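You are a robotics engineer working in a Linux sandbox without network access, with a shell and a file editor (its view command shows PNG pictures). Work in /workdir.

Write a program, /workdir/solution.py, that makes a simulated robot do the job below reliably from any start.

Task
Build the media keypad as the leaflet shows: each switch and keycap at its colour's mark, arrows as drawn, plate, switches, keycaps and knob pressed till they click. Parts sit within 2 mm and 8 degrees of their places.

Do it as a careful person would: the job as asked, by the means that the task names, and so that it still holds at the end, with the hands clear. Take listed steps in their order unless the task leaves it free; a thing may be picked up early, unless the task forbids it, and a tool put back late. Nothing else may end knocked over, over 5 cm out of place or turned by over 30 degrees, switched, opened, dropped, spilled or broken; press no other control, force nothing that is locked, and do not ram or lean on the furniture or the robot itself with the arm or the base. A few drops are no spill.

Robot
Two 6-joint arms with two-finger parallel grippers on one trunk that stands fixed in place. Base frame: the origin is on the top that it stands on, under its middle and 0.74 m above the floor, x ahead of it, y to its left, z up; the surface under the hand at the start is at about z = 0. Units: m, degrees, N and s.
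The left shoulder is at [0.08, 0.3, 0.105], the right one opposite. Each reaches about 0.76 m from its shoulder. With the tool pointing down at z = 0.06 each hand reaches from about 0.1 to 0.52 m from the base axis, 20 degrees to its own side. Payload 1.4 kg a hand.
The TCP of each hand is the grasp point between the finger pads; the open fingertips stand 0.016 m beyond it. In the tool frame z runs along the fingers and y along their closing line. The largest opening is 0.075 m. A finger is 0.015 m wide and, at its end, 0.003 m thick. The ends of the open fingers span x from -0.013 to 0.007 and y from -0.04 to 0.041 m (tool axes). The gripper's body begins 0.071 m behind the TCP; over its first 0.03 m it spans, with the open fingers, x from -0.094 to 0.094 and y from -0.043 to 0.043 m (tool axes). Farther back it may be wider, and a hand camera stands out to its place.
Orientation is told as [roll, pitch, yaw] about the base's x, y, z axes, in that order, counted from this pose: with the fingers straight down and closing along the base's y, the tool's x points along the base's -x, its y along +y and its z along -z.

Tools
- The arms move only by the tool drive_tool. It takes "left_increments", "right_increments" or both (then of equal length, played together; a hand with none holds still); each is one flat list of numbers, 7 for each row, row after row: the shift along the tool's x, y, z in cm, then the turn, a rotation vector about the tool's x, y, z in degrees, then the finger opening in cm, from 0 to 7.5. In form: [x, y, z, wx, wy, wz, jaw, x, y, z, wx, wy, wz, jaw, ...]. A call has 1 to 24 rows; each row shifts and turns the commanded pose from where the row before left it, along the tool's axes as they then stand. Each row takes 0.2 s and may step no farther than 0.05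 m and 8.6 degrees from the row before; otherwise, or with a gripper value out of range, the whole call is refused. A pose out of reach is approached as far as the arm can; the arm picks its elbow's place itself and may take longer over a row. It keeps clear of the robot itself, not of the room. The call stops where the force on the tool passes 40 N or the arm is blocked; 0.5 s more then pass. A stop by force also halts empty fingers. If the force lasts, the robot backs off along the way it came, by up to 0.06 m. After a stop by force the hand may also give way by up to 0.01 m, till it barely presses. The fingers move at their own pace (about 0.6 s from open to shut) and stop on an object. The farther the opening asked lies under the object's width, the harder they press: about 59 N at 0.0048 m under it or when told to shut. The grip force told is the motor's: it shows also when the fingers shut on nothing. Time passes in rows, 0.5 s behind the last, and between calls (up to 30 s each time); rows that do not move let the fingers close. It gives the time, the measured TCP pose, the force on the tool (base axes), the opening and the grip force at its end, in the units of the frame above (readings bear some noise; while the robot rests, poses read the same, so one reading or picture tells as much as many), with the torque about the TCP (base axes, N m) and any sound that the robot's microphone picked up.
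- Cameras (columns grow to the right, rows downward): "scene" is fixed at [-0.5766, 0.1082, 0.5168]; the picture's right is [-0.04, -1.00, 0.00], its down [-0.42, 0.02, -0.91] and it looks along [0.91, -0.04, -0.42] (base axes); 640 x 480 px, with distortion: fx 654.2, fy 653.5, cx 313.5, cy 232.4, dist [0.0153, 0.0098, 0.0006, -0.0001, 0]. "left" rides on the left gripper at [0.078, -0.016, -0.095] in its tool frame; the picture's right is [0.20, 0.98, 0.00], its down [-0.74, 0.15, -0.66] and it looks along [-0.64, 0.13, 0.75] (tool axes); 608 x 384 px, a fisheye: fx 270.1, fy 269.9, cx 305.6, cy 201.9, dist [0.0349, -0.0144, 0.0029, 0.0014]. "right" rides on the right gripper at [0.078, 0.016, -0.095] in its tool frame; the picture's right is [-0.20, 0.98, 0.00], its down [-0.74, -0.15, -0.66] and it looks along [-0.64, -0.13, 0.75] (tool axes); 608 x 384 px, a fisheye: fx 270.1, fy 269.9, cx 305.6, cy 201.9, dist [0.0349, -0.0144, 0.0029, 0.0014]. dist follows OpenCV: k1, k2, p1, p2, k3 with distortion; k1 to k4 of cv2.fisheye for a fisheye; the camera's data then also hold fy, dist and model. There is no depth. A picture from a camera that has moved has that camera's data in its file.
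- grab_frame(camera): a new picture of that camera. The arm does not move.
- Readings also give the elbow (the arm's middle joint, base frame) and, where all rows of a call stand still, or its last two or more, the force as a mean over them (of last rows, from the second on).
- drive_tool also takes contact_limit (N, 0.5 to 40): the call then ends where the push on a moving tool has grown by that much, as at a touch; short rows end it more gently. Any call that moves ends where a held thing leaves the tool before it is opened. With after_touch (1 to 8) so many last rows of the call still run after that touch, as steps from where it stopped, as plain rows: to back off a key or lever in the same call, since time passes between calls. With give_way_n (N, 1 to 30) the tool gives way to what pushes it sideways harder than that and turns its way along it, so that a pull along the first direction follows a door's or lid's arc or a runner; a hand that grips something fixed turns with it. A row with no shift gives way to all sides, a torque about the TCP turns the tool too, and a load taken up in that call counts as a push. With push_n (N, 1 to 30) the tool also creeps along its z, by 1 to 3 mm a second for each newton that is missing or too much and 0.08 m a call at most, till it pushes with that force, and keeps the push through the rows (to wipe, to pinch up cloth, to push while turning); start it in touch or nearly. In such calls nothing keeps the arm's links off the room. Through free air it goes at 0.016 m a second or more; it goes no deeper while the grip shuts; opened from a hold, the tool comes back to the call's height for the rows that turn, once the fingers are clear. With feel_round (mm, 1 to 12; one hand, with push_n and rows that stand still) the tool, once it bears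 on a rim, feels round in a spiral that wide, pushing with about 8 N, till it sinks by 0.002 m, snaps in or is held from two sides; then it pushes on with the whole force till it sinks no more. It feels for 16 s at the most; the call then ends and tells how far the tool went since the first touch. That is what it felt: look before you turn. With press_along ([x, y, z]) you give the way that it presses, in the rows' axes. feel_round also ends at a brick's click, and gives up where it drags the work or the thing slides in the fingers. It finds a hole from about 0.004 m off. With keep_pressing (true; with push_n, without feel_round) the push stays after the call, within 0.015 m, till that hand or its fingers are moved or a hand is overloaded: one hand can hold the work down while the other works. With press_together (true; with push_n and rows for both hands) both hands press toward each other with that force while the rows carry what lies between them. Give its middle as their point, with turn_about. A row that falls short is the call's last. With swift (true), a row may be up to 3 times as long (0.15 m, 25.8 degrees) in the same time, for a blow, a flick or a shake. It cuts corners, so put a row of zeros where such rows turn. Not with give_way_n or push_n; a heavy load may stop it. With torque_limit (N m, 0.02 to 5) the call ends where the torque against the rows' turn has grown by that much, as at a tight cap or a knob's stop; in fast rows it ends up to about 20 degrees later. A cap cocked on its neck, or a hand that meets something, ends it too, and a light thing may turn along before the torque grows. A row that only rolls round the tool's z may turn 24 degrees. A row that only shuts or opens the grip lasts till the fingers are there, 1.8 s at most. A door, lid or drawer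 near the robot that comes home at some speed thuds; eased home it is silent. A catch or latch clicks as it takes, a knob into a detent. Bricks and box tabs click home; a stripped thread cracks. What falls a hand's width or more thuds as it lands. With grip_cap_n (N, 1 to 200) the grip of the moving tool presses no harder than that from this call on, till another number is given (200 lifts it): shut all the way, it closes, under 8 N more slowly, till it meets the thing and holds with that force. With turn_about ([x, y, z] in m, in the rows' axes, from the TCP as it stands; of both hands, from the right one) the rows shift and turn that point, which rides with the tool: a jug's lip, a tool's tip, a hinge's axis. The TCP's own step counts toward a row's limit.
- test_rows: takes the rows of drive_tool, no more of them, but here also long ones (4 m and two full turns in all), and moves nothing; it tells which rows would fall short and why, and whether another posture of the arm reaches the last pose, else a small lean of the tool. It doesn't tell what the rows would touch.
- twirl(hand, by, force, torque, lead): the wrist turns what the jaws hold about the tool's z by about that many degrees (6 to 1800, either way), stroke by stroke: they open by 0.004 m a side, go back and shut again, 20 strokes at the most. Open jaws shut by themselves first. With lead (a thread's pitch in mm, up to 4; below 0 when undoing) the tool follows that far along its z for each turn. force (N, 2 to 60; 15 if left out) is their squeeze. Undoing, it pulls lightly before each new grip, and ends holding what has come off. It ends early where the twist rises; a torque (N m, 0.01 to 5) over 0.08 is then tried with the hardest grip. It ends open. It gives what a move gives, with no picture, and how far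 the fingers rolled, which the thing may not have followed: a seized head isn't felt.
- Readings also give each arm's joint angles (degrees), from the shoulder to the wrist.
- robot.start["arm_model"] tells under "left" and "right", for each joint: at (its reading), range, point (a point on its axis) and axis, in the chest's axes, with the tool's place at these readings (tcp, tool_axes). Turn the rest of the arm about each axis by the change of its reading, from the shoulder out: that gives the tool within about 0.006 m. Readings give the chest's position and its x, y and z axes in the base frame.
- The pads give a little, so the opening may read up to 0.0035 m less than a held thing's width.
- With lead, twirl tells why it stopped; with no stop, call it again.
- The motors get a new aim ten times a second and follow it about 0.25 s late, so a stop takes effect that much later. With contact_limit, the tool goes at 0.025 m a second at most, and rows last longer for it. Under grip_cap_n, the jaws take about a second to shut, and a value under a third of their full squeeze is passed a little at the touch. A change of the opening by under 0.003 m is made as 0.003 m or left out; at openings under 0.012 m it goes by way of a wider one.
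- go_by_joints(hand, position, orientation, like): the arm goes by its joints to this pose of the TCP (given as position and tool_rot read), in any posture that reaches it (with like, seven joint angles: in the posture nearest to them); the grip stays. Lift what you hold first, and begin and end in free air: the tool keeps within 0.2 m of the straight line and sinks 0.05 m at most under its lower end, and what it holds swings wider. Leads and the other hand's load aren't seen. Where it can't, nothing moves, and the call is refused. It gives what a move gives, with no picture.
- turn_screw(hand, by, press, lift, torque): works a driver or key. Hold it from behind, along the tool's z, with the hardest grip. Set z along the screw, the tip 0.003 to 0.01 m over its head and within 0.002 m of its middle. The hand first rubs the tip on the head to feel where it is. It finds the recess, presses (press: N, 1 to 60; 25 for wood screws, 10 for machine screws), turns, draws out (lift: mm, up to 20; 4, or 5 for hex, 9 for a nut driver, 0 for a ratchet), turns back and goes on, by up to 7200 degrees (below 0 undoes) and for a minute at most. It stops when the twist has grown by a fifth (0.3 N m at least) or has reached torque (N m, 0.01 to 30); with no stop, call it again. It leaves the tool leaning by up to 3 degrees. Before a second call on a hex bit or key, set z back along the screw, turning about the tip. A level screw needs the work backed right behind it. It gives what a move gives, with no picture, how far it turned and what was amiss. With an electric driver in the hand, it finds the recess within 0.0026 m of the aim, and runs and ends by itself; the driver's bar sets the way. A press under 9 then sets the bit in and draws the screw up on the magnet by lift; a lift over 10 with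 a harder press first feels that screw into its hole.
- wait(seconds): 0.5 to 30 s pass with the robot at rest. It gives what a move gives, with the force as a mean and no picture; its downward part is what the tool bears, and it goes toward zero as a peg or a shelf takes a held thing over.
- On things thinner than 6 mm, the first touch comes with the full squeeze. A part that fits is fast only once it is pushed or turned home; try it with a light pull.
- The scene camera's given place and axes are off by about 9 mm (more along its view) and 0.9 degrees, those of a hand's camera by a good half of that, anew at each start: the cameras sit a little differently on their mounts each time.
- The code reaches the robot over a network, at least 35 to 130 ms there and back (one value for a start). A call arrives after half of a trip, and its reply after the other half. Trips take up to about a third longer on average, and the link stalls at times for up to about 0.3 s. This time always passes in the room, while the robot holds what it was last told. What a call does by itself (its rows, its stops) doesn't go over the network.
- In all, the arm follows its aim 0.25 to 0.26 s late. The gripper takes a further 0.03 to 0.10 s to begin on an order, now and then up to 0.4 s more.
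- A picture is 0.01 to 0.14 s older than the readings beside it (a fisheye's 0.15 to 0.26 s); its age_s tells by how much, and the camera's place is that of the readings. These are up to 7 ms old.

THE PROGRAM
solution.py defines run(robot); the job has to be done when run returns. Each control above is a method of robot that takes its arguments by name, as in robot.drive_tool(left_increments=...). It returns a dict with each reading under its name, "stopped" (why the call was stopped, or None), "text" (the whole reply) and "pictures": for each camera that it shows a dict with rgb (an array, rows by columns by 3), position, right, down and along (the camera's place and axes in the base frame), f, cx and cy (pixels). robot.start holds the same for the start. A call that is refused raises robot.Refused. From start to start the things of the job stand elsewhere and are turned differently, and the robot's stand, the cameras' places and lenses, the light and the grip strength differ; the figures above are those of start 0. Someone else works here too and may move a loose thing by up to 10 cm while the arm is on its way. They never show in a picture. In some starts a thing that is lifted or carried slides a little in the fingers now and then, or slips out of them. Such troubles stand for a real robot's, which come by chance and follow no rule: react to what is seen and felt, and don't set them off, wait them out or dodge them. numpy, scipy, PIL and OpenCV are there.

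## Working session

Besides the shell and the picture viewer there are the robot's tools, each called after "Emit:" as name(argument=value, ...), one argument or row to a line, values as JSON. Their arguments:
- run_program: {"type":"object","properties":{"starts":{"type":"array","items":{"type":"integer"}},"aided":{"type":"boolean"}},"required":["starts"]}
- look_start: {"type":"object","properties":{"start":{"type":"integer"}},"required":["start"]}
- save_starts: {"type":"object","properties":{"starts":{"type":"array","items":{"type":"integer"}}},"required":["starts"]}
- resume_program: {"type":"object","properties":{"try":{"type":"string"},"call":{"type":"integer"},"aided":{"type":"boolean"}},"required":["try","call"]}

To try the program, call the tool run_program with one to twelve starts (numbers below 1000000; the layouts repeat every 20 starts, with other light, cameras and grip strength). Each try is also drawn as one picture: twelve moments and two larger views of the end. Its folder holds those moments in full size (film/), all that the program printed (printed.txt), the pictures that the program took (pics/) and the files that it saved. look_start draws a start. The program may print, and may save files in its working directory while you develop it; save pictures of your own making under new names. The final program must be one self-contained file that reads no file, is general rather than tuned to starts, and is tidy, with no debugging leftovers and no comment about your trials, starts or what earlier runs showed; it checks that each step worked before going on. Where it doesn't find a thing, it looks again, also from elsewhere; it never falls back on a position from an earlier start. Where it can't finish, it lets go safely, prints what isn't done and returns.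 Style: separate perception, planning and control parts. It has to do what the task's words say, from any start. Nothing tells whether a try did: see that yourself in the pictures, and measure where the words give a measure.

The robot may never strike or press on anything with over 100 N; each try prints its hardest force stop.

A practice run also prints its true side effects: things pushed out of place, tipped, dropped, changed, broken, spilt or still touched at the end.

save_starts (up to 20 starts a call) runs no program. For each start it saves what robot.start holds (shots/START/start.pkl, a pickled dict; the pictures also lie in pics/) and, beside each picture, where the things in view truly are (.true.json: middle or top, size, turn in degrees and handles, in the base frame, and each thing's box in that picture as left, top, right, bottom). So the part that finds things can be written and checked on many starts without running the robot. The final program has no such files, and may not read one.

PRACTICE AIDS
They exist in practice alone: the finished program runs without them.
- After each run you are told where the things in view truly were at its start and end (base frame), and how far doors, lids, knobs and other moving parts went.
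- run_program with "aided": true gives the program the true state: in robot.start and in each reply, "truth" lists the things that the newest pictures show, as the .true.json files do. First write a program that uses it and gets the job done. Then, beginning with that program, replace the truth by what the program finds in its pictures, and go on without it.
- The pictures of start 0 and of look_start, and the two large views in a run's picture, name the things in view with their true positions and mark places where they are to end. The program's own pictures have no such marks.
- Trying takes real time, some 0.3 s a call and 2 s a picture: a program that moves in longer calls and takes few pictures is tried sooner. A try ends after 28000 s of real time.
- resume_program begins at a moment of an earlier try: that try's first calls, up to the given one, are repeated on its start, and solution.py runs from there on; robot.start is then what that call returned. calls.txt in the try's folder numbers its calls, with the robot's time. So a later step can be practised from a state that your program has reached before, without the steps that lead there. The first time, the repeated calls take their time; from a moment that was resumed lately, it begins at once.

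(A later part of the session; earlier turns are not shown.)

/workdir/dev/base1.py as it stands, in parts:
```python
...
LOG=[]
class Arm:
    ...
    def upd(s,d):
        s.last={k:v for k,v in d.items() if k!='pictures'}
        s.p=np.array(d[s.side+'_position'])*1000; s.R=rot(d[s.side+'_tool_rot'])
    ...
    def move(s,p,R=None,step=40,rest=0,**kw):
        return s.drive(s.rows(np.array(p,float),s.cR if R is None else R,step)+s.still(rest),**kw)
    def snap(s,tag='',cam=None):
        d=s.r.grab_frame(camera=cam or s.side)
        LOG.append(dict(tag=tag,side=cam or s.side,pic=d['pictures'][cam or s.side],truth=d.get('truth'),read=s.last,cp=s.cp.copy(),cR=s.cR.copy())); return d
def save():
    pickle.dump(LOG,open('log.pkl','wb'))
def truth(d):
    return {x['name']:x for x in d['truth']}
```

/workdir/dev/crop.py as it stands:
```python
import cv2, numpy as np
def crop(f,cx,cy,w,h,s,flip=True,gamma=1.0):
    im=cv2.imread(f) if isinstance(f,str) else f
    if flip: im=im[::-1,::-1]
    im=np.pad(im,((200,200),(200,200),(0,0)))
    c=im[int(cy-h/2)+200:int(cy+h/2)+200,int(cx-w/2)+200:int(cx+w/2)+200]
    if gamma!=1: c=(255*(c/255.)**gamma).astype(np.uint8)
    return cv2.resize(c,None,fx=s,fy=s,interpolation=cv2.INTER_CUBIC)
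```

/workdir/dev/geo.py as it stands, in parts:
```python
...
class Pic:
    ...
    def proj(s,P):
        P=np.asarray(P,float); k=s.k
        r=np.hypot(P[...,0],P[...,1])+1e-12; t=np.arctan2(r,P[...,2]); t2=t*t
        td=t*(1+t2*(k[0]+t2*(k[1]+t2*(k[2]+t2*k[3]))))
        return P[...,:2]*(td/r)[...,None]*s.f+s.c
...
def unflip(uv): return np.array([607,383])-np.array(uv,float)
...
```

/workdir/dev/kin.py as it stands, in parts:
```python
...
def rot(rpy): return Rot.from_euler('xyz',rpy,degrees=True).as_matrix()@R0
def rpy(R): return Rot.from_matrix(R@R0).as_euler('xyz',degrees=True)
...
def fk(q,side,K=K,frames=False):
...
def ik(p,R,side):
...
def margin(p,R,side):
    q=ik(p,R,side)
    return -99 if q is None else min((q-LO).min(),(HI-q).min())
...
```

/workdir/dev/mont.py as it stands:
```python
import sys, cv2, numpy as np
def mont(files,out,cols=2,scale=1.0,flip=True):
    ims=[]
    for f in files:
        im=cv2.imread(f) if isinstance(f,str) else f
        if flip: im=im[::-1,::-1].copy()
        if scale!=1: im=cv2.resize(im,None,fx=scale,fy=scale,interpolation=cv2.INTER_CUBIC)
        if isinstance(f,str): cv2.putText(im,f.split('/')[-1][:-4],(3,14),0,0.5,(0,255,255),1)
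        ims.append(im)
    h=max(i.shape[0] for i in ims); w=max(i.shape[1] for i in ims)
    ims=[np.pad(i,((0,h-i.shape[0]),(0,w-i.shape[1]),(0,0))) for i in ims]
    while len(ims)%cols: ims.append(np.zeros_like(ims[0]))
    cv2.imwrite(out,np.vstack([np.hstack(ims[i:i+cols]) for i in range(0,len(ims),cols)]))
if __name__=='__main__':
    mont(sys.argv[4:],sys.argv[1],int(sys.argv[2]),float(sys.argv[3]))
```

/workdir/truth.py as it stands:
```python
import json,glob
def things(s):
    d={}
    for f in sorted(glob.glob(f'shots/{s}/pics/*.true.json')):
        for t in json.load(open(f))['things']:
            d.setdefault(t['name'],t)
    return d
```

View /workdir/v/a.png

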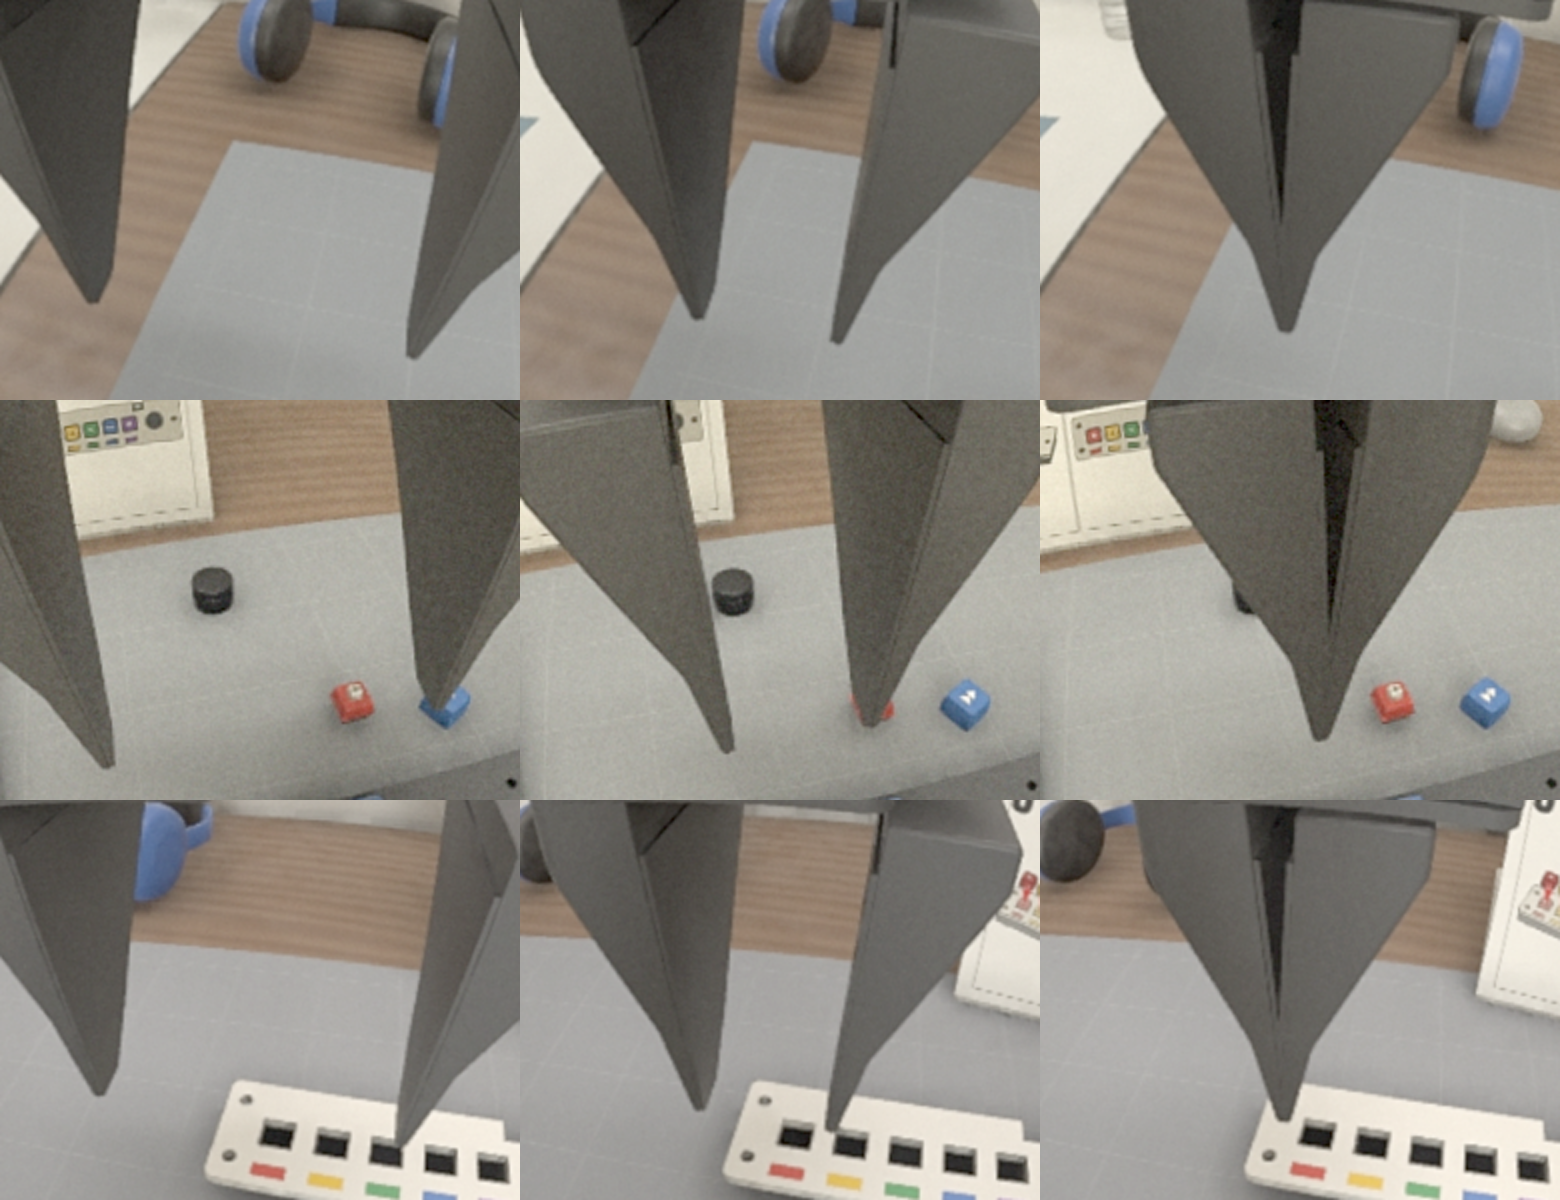

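```bash
cd /workdir; python3 - <<'E'
import pickle, numpy as np
np.set_printoptions(suppress=True,linewidth=220,precision=2)
R=pickle.load(open('runs/005_start14/log.pkl','rb'))
for r in R[:9]: print(r[0],r[1],r[2]-r[3],r[6]-r[5])
q0=R[0][2]
for j in range(6):
    S=[r for r in R if r[0]=='ramp%d'%j]
    print(j,'cmd ',np.array([r[2][j]-q0[j] for r in S])) if j==0 else None
    print(j,'meas',np.array([r[3][j]-q0[j] for r in S]))
    print('   others sd',np.std([r[3] for r in S],0),'mean lag',np.mean([r[2]-r[3] for r in S],0))
for r in R[-8:]: print(r[0],r[1],r[2]-r[3],r[6]-r[5])
E
```

```text
gbj 1.2 [ 0.08 -0.48  0.25  0.31 -0.11  0.08] [ 2.3 -0.8 -1.8]
wait 2.9 [-0.04 -0.57  0.38  0.07 -0.08  0.06] [ 1.5 -1.1 -1.6]
wait 4.5 [-0.05 -0.55  0.36  0.08 -0.08  0.05] [ 1.4 -1.1 -1.6]
wait 6.1 [-0.05 -0.55  0.36  0.08 -0.08  0.05] [ 1.4 -1.1 -1.6]
wait 7.8 [-0.04 -0.53  0.34  0.08 -0.08  0.06] [ 1.4 -1.  -1.6]
still 8.6 [-0.04 -0.53  0.34  0.08 -0.08  0.06] [ 1.4 -1.  -1.6]
still 9.5 [-0.05 -0.52  0.31  0.09 -0.08  0.05] [ 1.3 -1.  -1.6]
still 10.3 [-0.05 -0.52  0.31  0.09 -0.08  0.05] [ 1.3 -1.  -1.6]
still 11.2 [-0.05 -0.52  0.31  0.09 -0.08  0.05] [ 1.3 -1.  -1.6]
0 cmd  [ 0.2  0.4  0.6  0.8  1.   1.2  1.4  1.6  1.4  1.2  1.   0.8  0.6  0.4  0.2  0.  -0.2 -0.4 -0.6 -0.8 -1.  -1.2 -1.4 -1.6 -1.4 -1.2 -1.  -0.8 -0.6 -0.4 -0.2  0. ]
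0 meas [ 0.17  0.23  0.36  0.55  0.55  1.12  1.36  1.78  1.59  1.47  1.34  1.09  0.83  0.55  0.56  0.43  0.25 -0.08 -0.48 -0.52 -0.78 -1.02 -1.3  -1.43 -1.42 -1.38 -1.16 -1.1  -0.94 -0.62 -0.47 -0.03]
   others sd [0.97 0.05 0.11 0.13 0.04 0.11] mean lag [-0.05 -0.46  0.18 -0.06 -0.04 -0.04]
1 meas [ 0.42  0.39  0.41  0.47  0.55  0.47  1.01  0.99  0.94  0.95  0.95  0.88  0.91  0.92  0.68  0.76  0.68  0.65  0.41  0.   -0.46 -0.43 -0.89 -0.92 -0.94 -0.93 -0.88 -0.86 -0.9  -0.93 -0.85 -0.89]
   others sd [0.07 0.76 0.11 0.1  0.05 0.03] mean lag [ 0.08 -0.11 -0.13  0.04  0.01  0.01]
2 meas [ 0.15  0.23  0.18  0.59  0.57  1.01  1.3   1.31  1.19  1.26  1.22  0.78  0.53  0.57  0.24  0.17  0.01 -0.09 -0.52 -0.5  -0.49 -0.69 -0.93 -1.17 -1.2  -1.19 -0.8  -0.78 -0.76 -0.59 -0.07  0.02]
   others sd [0.09 0.16 0.78 0.17 0.07 0.05] mean lag [ 0.    0.14 -0.05 -0.06  0.04  0.02]
3 meas [ 0.34  0.35  0.35  0.73  0.73  1.21  1.21  1.21  1.17  1.17  1.18  0.68  0.75  0.65  0.25  0.25 -0.15 -0.18 -0.5  -0.52 -0.85 -0.83 -1.09 -1.16 -1.25 -1.14 -1.16 -0.76 -0.85 -0.59 -0.24 -0.34]
   others sd [0.05 0.03 0.05 0.83 0.04 0.03] mean lag [-0.03  0.04  0.   -0.02  0.03  0.06]
4 meas [ 0.04  0.2   0.2   0.2   0.72  0.72  0.72  1.33  1.23  1.23  1.22  0.93  0.93  0.52  0.52  0.11  0.21 -0.2  -0.2  -0.52 -0.51 -0.51 -0.92 -1.22 -1.3  -1.3  -1.02 -1.   -1.   -0.81 -0.61 -0.25]
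   others sd [0.08 0.04 0.06 0.11 0.81 0.03] mean lag [-0.05  0.04 -0.02  0.05  0.01  0.04]
5 meas [-0.    0.33  0.31  0.4   0.38  1.03  1.38  1.35  1.35  1.27  1.31  1.08  1.06  0.73  0.72  0.4   0.13 -0.11 -0.4  -0.46 -0.57 -0.7  -0.9  -1.37 -1.4  -1.4  -1.21 -1.22 -0.87 -0.9  -0.82 -0.11]
   others sd [0.07 0.04 0.06 0.1  0.08 0.92] mean lag [-0.01  0.02  0.02  0.18  0.01 -0.02]
ramp5 172.8 [ 0.02  0.02 -0.02  0.19 -0.03  0.62] [ 0.92  0.07 -0.1 ]
ramp5 173.6 [ 0.01  0.06 -0.02  0.16 -0.03  0.11] [ 0.6 -0.2  0.1]
step 174.7 [ 0.08 -0.24  0.79 -0.23 -0.42  0.06] [ 3.2  -0.4   1.69]
dither10_1.5 177.5 [-0.07  0.15 -0.18 -0.21 -0.12  0.1 ] [-1.3   1.1   0.29]
step 178.4 [ 0.4   0.78 -0.81 -0.   -0.04 -0.02] [-1.05  4.05  1.11]
dither10_1.5 181.2 [ 0.01 -0.04 -0.37  0.28 -0.02 -0.11] [-0.45  0.45 -1.79]
step 182.1 [-0.05 -0.54 -0.86  0.49  0.04 -0.02] [-1.95  0.84 -6.48]
dither10_1.5 184.9 [ 0.07 -0.1  -0.26  0.15 -0.05  0.1 ] [-0.15  0.84 -1.68]
```

```bash
cd /workdir; cat > dev/e4.py <<'E'
def gbj(A,p,R):
    d=A.r.go_by_joints(hand=A.side,position=[float(x)/1000 for x in p],orientation=[float(x) for x in rpy(R)]); A.upd(d); A.cp=np.array(p,float); A.cR=R
def orbit(A,c,tag,views):
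    s=1 if A.side=='right' else -1
    az=np.degrees(np.arctan2(c[1]+s*300,c[0]-60))
    for yaw,pitch,back,side,z in views:
        R=rot([0,pitch,az+yaw]); Y=rot([0,0,az+yaw])
        p=c+Y[:,0]*back+Y[:,1]*side; p[2]=z
        up=np.array([p[0],p[1],max(z,80)])
        if margin(p,R,A.side)<3 or margin(up,R,A.side)<2: continue
        if A.cp[2]<79 and margin([A.cp[0],A.cp[1],80],A.cR,A.side)>1: A.move([A.cp[0],A.cp[1],80])
        try: gbj(A,up,R)
        except A.r.Refused as e: continue
        A.move(p,R,rest=1); A.snap(tag)
    A.move([A.cp[0],A.cp[1],80])
def run(robot):
    T=truth(robot.start); LOG.append(dict(tag='start',truth=robot.start['truth']))
    C=lambda n:np.array(T[n]['centre'])*1000
    L=Arm(robot,'left'); R=Arm(robot,'right'); L.verbose=R.verbose=False
    try:
        if 'green key switch' in T and T['green key switch']['tilt']>40:
            orbit(R,C('green key switch'),'top',[(y,p,b,0,z) for y in(-60,-20,20,60) for p,b,z in((0,-25,45),(-30,10,35))])
            gbj(R,[300,-300,110],rot([0,0,0]))
            orbit(L,C('circuit board'),'board',[(y,p,b,0,z) for y in(-90,-30,30,90) for p,b,z in((0,-20,75),(-35,30,65))])
            return
        orbit(L,C('switch plate'),'cal',[(y,p,-20,0,70) for y in(-100,-30,40,100) for p in(0,-25)])
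        orbit(L,C('keypad case'),'case',[(y,p,b,0,z) for y in(-100,-50,0,50,100) for p,b,z in((0,-20,60),(-35,30,50))])
        for n in('blue key switch','green keycap','volume knob'):
            orbit(L,C(n),n,[(y,p,b,0,z) for y in(-70,-20,40) for p,b,z in((0,-35,42),(-35,-5,40),(-45,25,25))])
        gbj(L,[330,30,80],rot([0,0,-45]))
        gbj(R,[330,-130,80],rot([0,-40,90])); R.move(R.cp,rest=1)
        for y in(-90,0,-150):
            L.move(L.cp,rot([0,0,y]),rest=1); R.last=L.last; R.snap('grip'); R.snap('grip',cam='scene')
    finally: save()
E
cat dev/kin.py dev/base1.py dev/e4.py > solution.py
```

```text
(no output)
```

Emit:
run_program(
  starts=[18,13],
  aided=true,
)

```text
start 18: the program ran to its end; ended at 136 s after 172 calls; force stops 0; side effects: none; picture: runs/006_start18/film.png
truly, at the start (base frame, m): keypad case middle [0.318, 0.272, 0.012], turned -166.0 degrees; circuit board middle [0.153, 0.466, 0.013], turned -20.0 degrees; switch plate middle [0.339, 0.474, 0.016], turned -91.0 degrees; red key switch middle [0.451, 0.01, 0.009], turned -80.0 degrees; yellow key switch middle [0.374, 0.154, 0.009], turned -7.0 degrees; green key switch middle [0.389, -0.006, 0.009], turned -130.0 degrees; blue key switch middle [0.335, 0.189, 0.009], turned -39.0 degrees; purple key switch middle [0.356, 0.104, 0.009], turned -109.0 degrees; red keycap middle [0.238, 0.094, 0.006], turned -78.0 degrees; yellow keycap middle [0.157, 0.023, 0.006], turned -77.0 degrees; green keycap middle [0.144, 0.18, 0.006], turned 92.0 degrees; blue keycap middle [0.306, -0.106, 0.006], turned -52.0 degrees; purple keycap middle [0.201, 0.031, 0.006], turned -94.0 degrees; volume knob middle [0.429, 0.188, 0.008], turned 170.0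 degrees; leaflet middle [0.611, 0.258, 0.133], turned -90.0 degrees; plate rest middle [0.339, 0.474, 0.007], turned -91.0 degrees
truly, at the end (base frame, m): keypad case middle [0.318, 0.272, 0.012], turned -166.0 degrees; circuit board middle [0.153, 0.466, 0.013], turned -20.0 degrees; switch plate middle [0.339, 0.474, 0.016], turned -91.0 degrees; red key switch middle [0.451, 0.01, 0.009], turned -80.0 degrees; yellow key switch middle [0.374, 0.154, 0.009], turned -7.0 degrees; green key switch middle [0.389, -0.006, 0.009], turned -130.0 degrees; blue key switch middle [0.335, 0.189, 0.009], turned -39.0 degrees; purple key switch middle [0.356, 0.104, 0.009], turned -109.0 degrees; red keycap middle [0.238, 0.094, 0.006], turned -78.0 degrees; yellow keycap middle [0.157, 0.023, 0.006], turned -77.0 degrees; green keycap middle [0.144, 0.18, 0.006], turned 92.0 degrees; blue keycap middle [0.306, -0.106, 0.006], turned -52.0 degrees; purple keycap middle [0.201, 0.031, 0.006], turned -94.0 degrees; volume knob middle [0.424, 0.11, 0.008], turned 173.0 degrees; switch holder middle [0.3, 0.029, 0.004], turned -90.0 degrees; computer mouse middle [0.64, -0.156, 0.019], turned -75.0 degrees

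start 13: the program ran to its end; ended at 51 s after 65 calls; force stops 0; side effects: none; picture: runs/006_start13/film.png
truly, at the start (base frame, m): keypad case middle [0.361, 0.101, 0.012], turned 105.0 degrees; circuit board middle [0.307, 0.351, 0.02], turned -18.0 degrees; switch plate middle [0.53, 0.216, 0.016], turned -111.0 degrees; red key switch middle [0.219, -0.082, 0.009], turned 66.0 degrees; green key switch middle [0.125, -0.063, 0.008], turned -7.0 degrees; blue key switch middle [0.27, -0.104, 0.009], turned 48.0 degrees; purple key switch middle [0.205, -0.002, 0.014], turned -136.0 degrees; red keycap middle [0.213, 0.165, 0.006], turned -36.0 degrees; yellow keycap middle [0.1, -0.077, 0.006], turned -132.0 degrees; blue keycap middle [0.097, 0.003, 0.006], turned -88.0 degrees; volume knob middle [0.328, -0.045, 0.008], turned 166.0 degrees; board rest middle [0.37, 0.358, 0.007], turned -127.0 degrees; plate rest middle [0.53, 0.216, 0.007], turned -111.0 degrees; computer mouse middle [0.307, -0.386, 0.019], turned -120.0 degrees; switch holder middle [0.205, -0.002, 0.004], turned -136.0 degrees; leaflet middle [0.641, -0.015, 0.133], turned -135.0 degrees
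truly, at the end (base frame, m): keypad case middle [0.361, 0.101, 0.012], turned 105.0 degrees; circuit board middle [0.307, 0.351, 0.02], turned -18.0 degrees; switch plate middle [0.53, 0.216, 0.016], turned -111.0 degrees; red key switch middle [0.219, -0.082, 0.009], turned 66.0 degrees; green key switch middle [0.125, -0.063, 0.008], turned -7.0 degrees; blue key switch middle [0.27, -0.104, 0.009], turned 48.0 degrees; purple key switch middle [0.205, -0.002, 0.014], turned -136.0 degrees; yellow keycap middle [0.1, -0.077, 0.006], turned -132.0 degrees; blue keycap middle [0.063, -0.041, 0.006], turned -86.0 degrees; volume knob middle [0.328, -0.045, 0.008], turned 166.0 degrees; board rest middle [0.37, 0.358, 0.007], turned -127.0 degrees; computer mouse middle [0.307, -0.386, 0.019], turned -120.0 degrees; plate rest middle [0.53, 0.216, 0.007], turned -111.0 degrees; switch holder middle [0.205, -0.002, 0.004], turned -136.0 degrees; leaflet middle [0.641, -0.015, 0.133], turned -135.0 degrees
  TEXT ["right hand out of reach, approached as far as the arm can: row 1 (row 1: the arm would meet the robot's body; short by 0.024 m and 0.0 degrees)"]
```

```bash
cd /workdir; python3 - <<'E'
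import sys; sys.path.insert(0,'dev')
from crop import *; from geo import *; from mont import mont
L=pickle.load(open('runs/006_start18/log.pkl','rb'))
print([(e['tag']) for e in L])
G=[e for e in L if e['tag']=='grip']
mont([(255*(e['pic']['rgb'][:,:,::-1]/255)**.7).astype(np.uint8)[::(-1 if e['side']!='scene' else 1),::(-1 if e['side']!='scene' else 1)] for e in G[0::2]+G[1::2]],'v/a.png',3,1,flip=False)
rows=[]
def crops(L,tag,name,w,n,s):
    out=[]
    for e in L:
        if e['tag']==tag:
            t=[x for x in e['truth'] if x['name']==name]
            if not t: continue
            pic=Pic(e['pic']); uv=unflip(pic.proj(ap(inv(pic.T),np.array(t[0]['centre'])*1000)))
            out.append(crop(pic.rgb[:,:,::-1],uv[0],uv[1],w,w,s,gamma=.65))
    return out
ims=[]
for n in('blue key switch','green keycap','volume knob'): ims+=crops(L,n,n,100,9,2.5)[:7]
L2=pickle.load(open('runs/006_start13/log.pkl','rb'))
ims+=crops(L2,'top','green key switch',100,9,2.5)[:7]
mont(ims,'v/b.png',7,1,flip=False)
E
```

```text
['start', 'cal', 'cal', 'cal', 'cal', 'cal', 'cal', 'cal', 'cal', 'case', 'case', 'case', 'case', 'case', 'case', 'case', 'case', 'blue key switch', 'blue key switch', 'blue key switch', 'blue key switch', 'blue key switch', 'blue key switch', 'blue key switch', 'blue key switch', 'blue key switch', 'green keycap', 'green keycap', 'green keycap', 'green keycap', 'green keycap', 'volume knob', 'volume knob', 'volume knob', 'volume knob', 'volume knob', 'volume knob', 'volume knob', 'volume knob', 'volume knob', 'grip', 'grip', 'grip', 'grip', 'grip', 'grip']
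```

View /workdir/v/a.png

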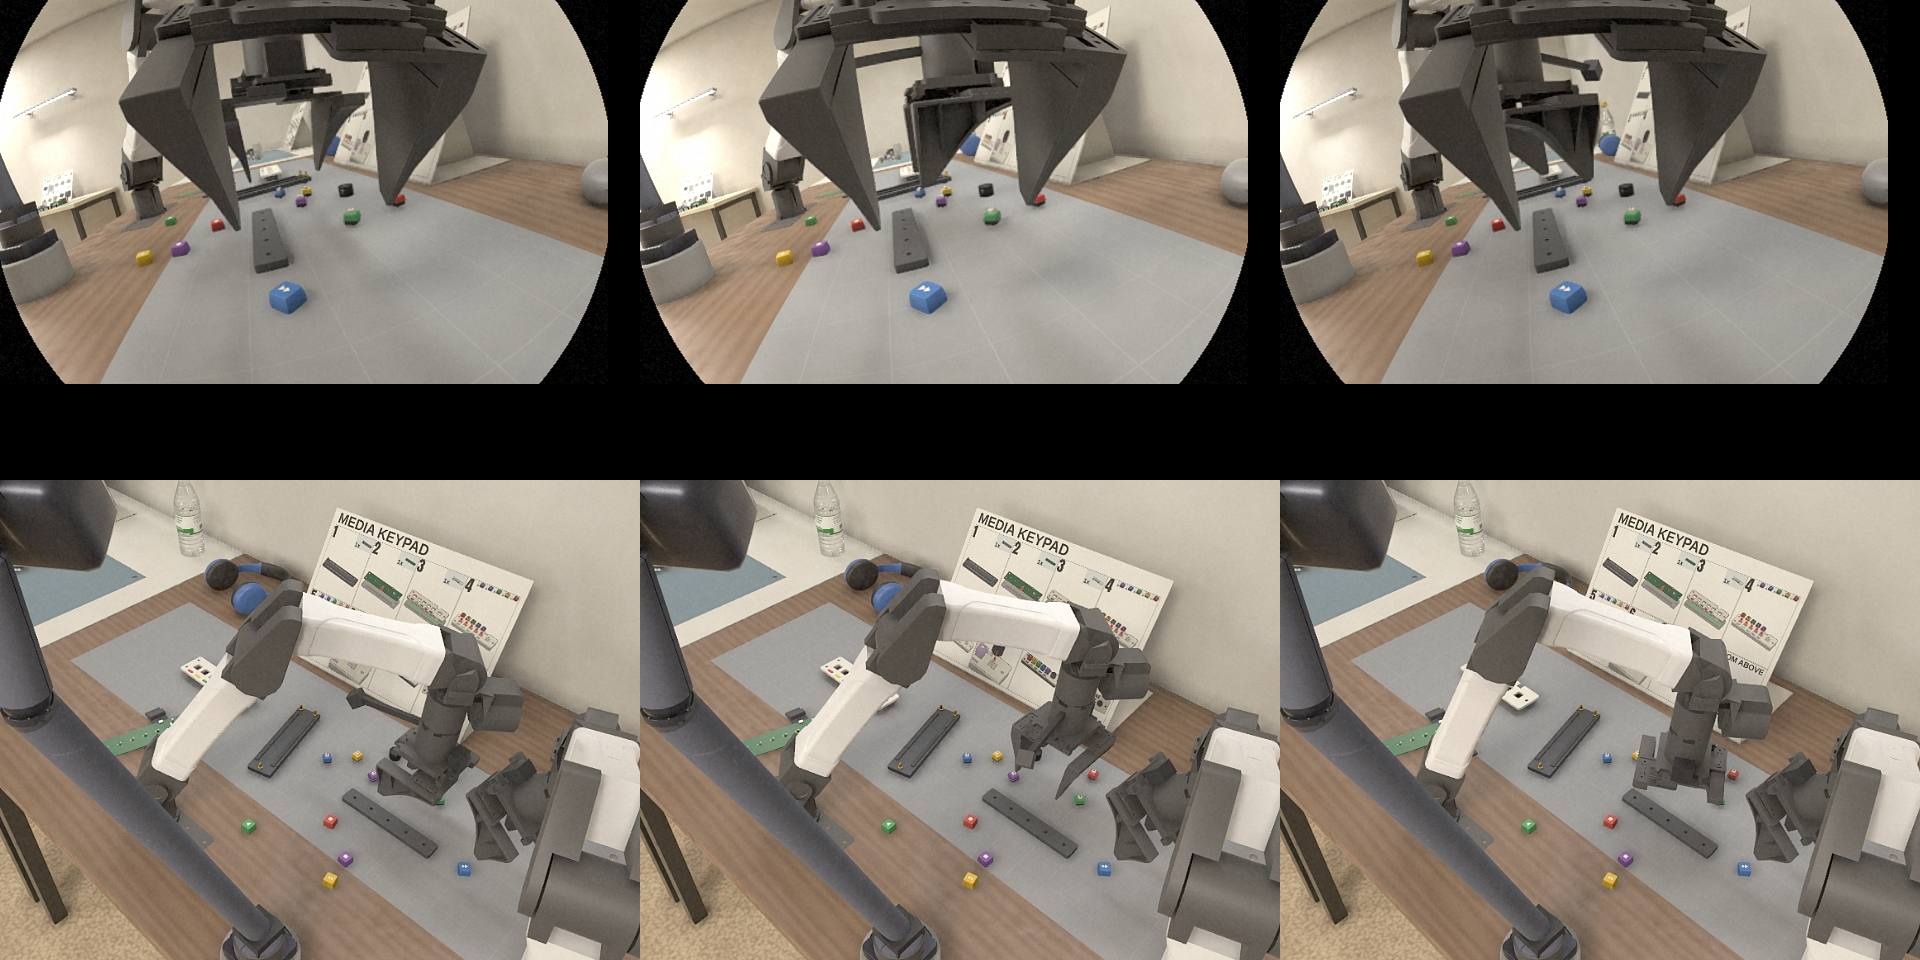

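View /workdir/v/b.png

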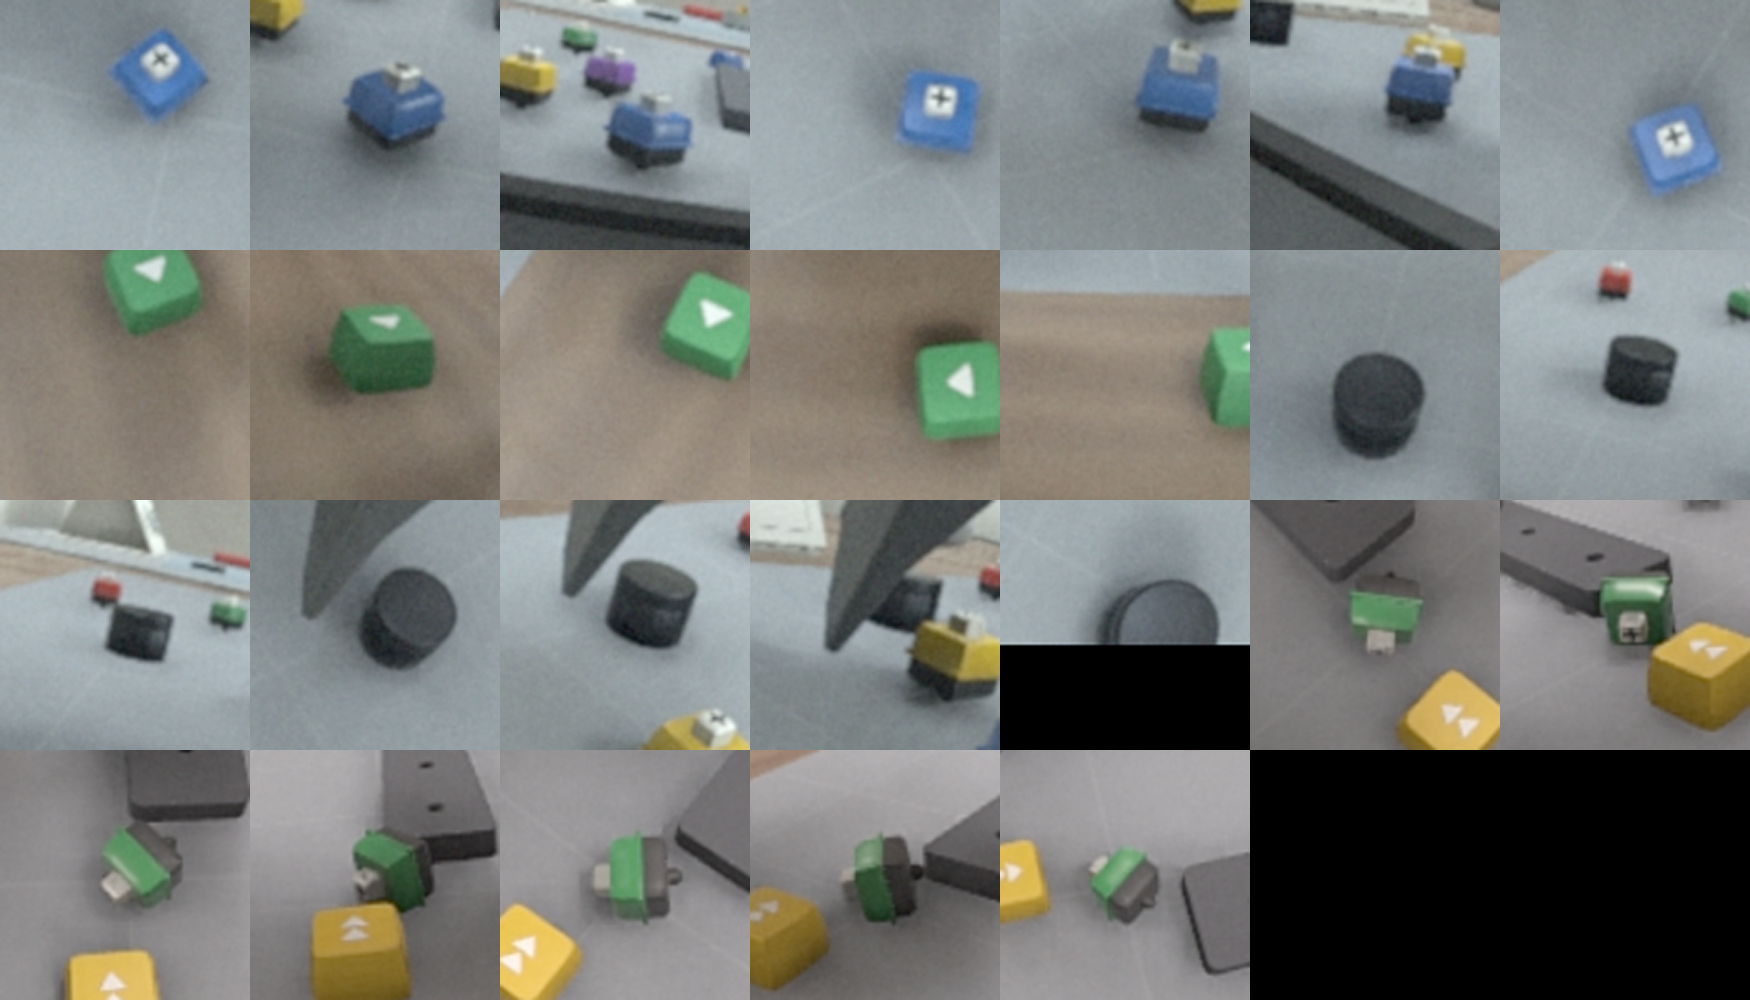

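```bash
cd /workdir; python3 - <<'E'
import sys; sys.path.insert(0,'dev')
from crop import *; from geo import *; from mont import mont
L=pickle.load(open('runs/006_start18/log.pkl','rb')); L2=pickle.load(open('runs/006_start13/log.pkl','rb'))
G=[e for e in L if e['tag']=='grip']
def c(L,tag,i,name,dx,dy,w=48,s=8):
    e=[e for e in L if e['tag']==tag][i]; t=[x for x in e['truth'] if x['name']==name][0]
    pic=Pic(e['pic']); uv=unflip(pic.proj(ap(inv(pic.T),np.array(t['centre'])*1000)))
    return crop(pic.rgb[:,:,::-1],uv[0]+dx,uv[1]+dy,w,w,s,gamma=.55)
n='blue key switch'
a=np.hstack([c(L,n,1,n,8,-8),c(L,n,2,n,10,2),c(L,n,5,n,17,-16),c(L,'volume knob',6,'volume knob',30,10)])
n='green key switch'; T=[i for i,e in enumerate([e for e in L2 if e['tag']=='top'])]
b=np.hstack([c(L2,'top',i,n,dx,dy) for i,dx,dy in((0,4,-4),(4,4,0),(5,2,0),(6,0,3))])
d=np.hstack([crop(G[i]['pic']['rgb'][:,:,::-1],x,130,128,150,4,gamma=.5) for i,x in((0,285),(2,320),(4,280))])
cv2.imwrite('v/a.png',np.vstack([a,b,d]))
E
```

```text
(no output)
```

View /workdir/v/a.png

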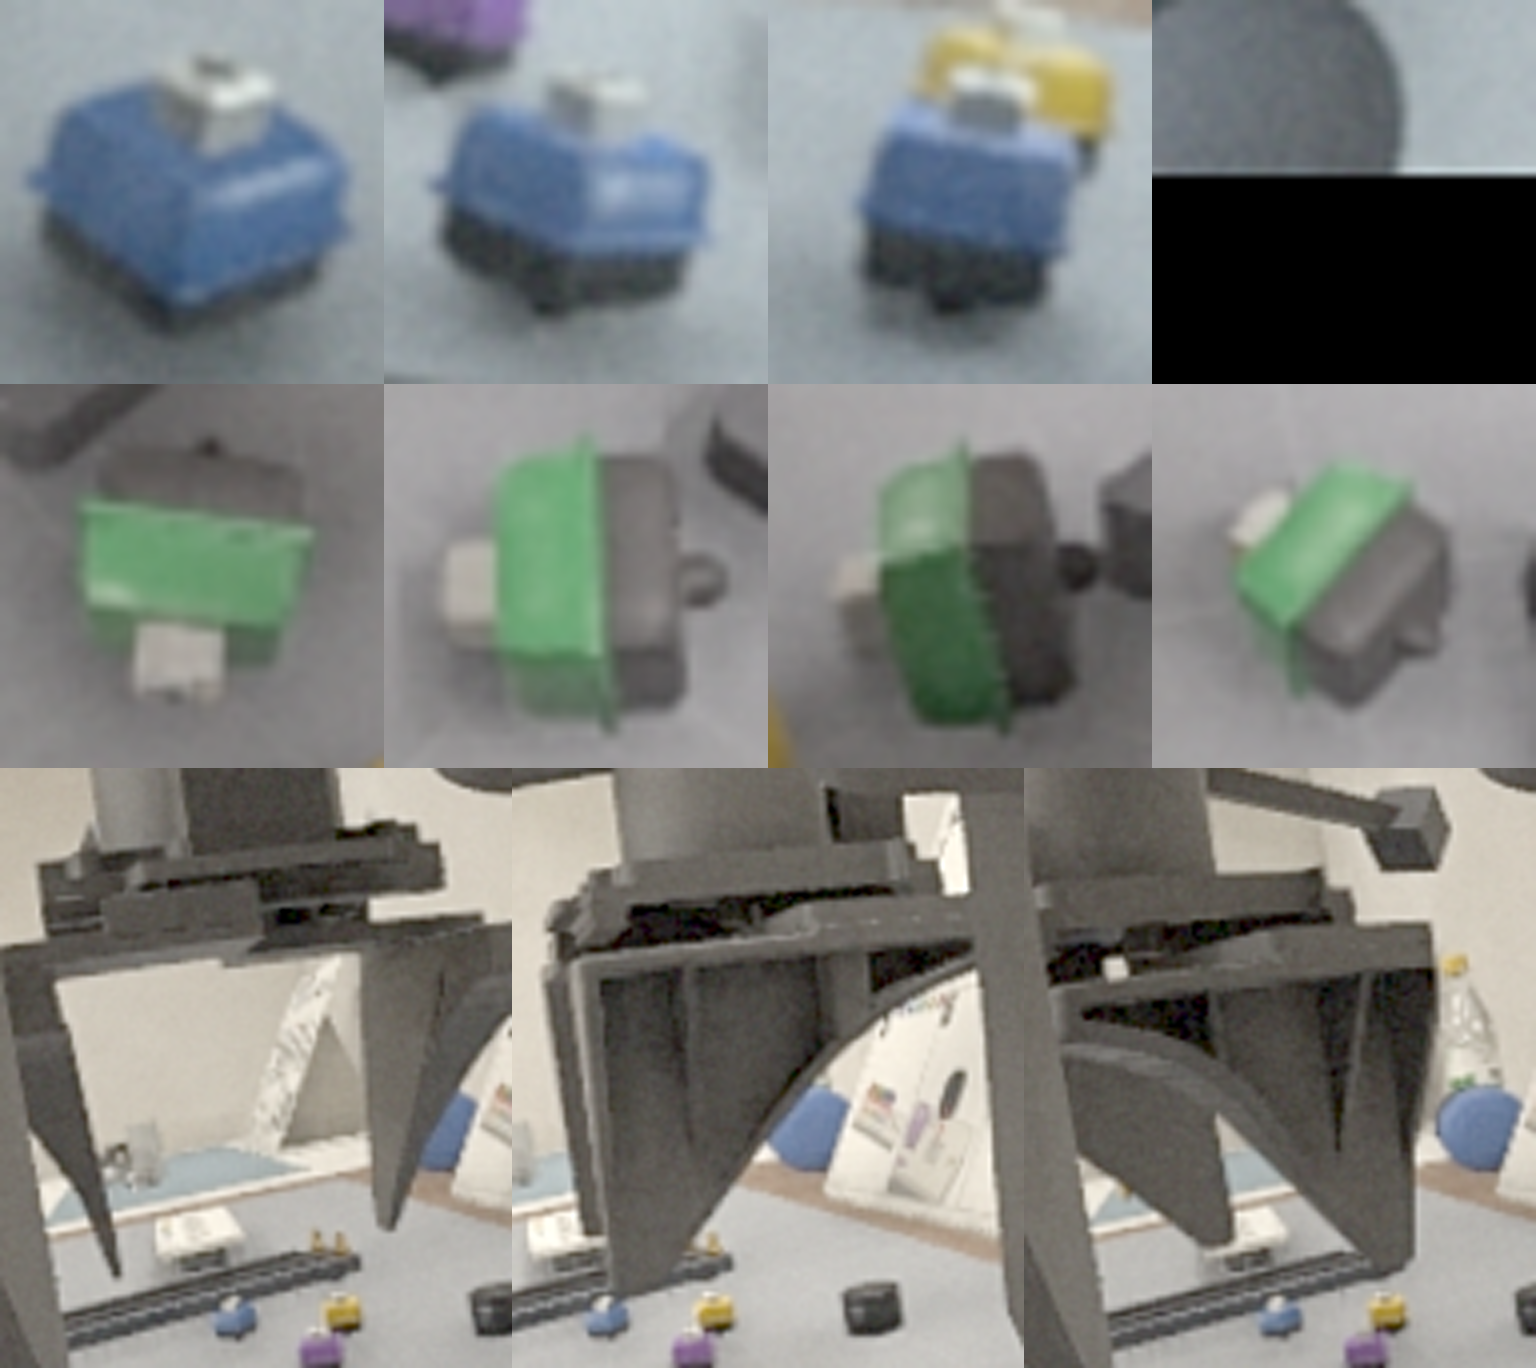

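```bash
cd /workdir
cat > dev/e5.py <<'E'
def run(robot):
    A={s:Arm(robot,s) for s in('left','right')}; REC=[]
    goal={'left':([300,120,60],[0,0,-30]),'right':([300,-380,60],[0,0,40])}
    for s,a in A.items():
        p,r=goal[s]; d=robot.go_by_joints(hand=s,position=[x/1000 for x in p],orientation=r); a.upd(d); a.cp=np.array(p,float); a.cR=rot(r); a.q0=ik(a.cp,a.cR,s)
    def play(qs):
        kw={}
        for s,a in A.items():
            rows=[]
            for q in qs[s]:
                T=fk(q,s); rows+=a.rows(T[:3,3],T[:3,:3],n=1)
            kw[s+'_increments']=[float(v) for r in rows for v in r]
        d=robot.drive_tool(**kw)
        for a in A.values(): a.upd(d)
        return d
    rng=np.random.default_rng(0); lag=np.array([.25,.7,.6,.35,.35,.45]); dr=np.array([1,1,1,-1,1,1.])
    try:
        for name,mask in(('all',np.ones(6)),('wrist',np.array([0,0,0,1,1,1.])),('j1',np.array([1,0,0,0,0,0.])),('j2',np.array([0,1,0,0,0,0.]))):
          for prof,(amp,shape) in enumerate(((0.6,[1,1,0]),(1.2,[1,1,0]),(1.2,[1,1,.5,0]),(1.2,[1,1,.3,.1,0,0]),(0.3,[1,1,0]))):
            for i in range(8):
                qs={}; G={}; B={}
                for s,a in A.items():
                    qm=ik(a.p,a.R,s); g=np.where(mask>0,a.q0+rng.uniform(-.3,.3,6),qm); G[s]=g; B[s]=qm
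                    qs[s]=[g+mask*dr*(lag-k*(2*lag+amp)) for k in shape]
                d=play(qs)
                for s,a in A.items(): REC.append((name,prof,s,G[s],ik(a.p,a.R,s),B[s],'land'))
                if i%2:
                    B={s:ik(a.p,a.R,s) for s,a in A.items()}; play({s:[B[s]] for s in A})
                    for s,a in A.items(): REC.append((name,prof,s,B[s],ik(a.p,a.R,s),B[s],'relax'))
    finally: pickle.dump(REC,open('log.pkl','wb'))
E
cat dev/kin.py dev/base1.py dev/e5.py > solution.py
```

```text
(no output)
```

Emit:
run_program(
  starts=[14],
  aided=true,
)

```text
start 14: the program ran to its end; ended at 296 s after 242 calls; force stops 0; side effects: none; picture: runs/007_start14/film.png
truly, at the start (base frame, m): keypad case middle [0.254, 0.052, 0.012], turned -174.0 degrees; circuit board middle [0.251, 0.199, 0.02], turned 88.0 degrees; switch plate middle [0.308, 0.268, 0.016], turned -79.0 degrees; red key switch middle [0.356, -0.239, 0.014], turned -98.0 degrees; yellow key switch middle [0.371, -0.138, 0.014], turned -98.0 degrees; green key switch middle [0.179, -0.302, 0.009], turned 79.0 degrees; blue key switch middle [0.182, -0.032, 0.009], turned 18.0 degrees; purple key switch middle [0.361, -0.205, 0.014], turned -98.0 degrees; red keycap middle [0.249, -0.129, 0.006], turned -17.0 degrees; yellow keycap middle [0.163, -0.184, 0.006], turned -105.0 degrees; green keycap middle [0.305, -0.157, 0.006], turned 15.0 degrees; blue keycap middle [0.365, -0.357, 0.006], turned 163.0 degrees; purple keycap middle [0.244, -0.196, 0.006], turned -128.0 degrees; volume knob middle [0.247, -0.028, 0.008], turned 63.0 degrees; plate rest middle [0.308, 0.268, 0.007], turned -79.0 degrees; switch holder middle [0.361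, -0.205, 0.004], turned -98.0 degrees
truly, at the end (base frame, m): keypad case middle [0.254, 0.052, 0.012], turned -174.0 degrees; circuit board middle [0.251, 0.199, 0.02], turned 88.0 degrees; switch plate middle [0.308, 0.268, 0.016], turned -79.0 degrees; red key switch middle [0.356, -0.239, 0.014], turned -98.0 degrees; yellow key switch middle [0.371, -0.138, 0.014], turned -98.0 degrees; green key switch middle [0.179, -0.302, 0.009], turned 79.0 degrees; blue key switch middle [0.182, -0.032, 0.009], turned 18.0 degrees; purple key switch middle [0.361, -0.205, 0.014], turned -98.0 degrees; red keycap middle [0.249, -0.129, 0.006], turned -17.0 degrees; yellow keycap middle [0.163, -0.184, 0.006], turned -105.0 degrees; green keycap middle [0.305, -0.157, 0.006], turned 15.0 degrees; blue keycap middle [0.365, -0.357, 0.006], turned 163.0 degrees; purple keycap middle [0.244, -0.196, 0.006], turned -128.0 degrees; volume knob middle [0.247, -0.028, 0.008], turned 63.0 degrees; switch holder middle [0.361, -0.205, 0.004], turned -98.0 degrees; plate rest middle [0.308, 0.268, 0.007], turned -79.0 degrees
```

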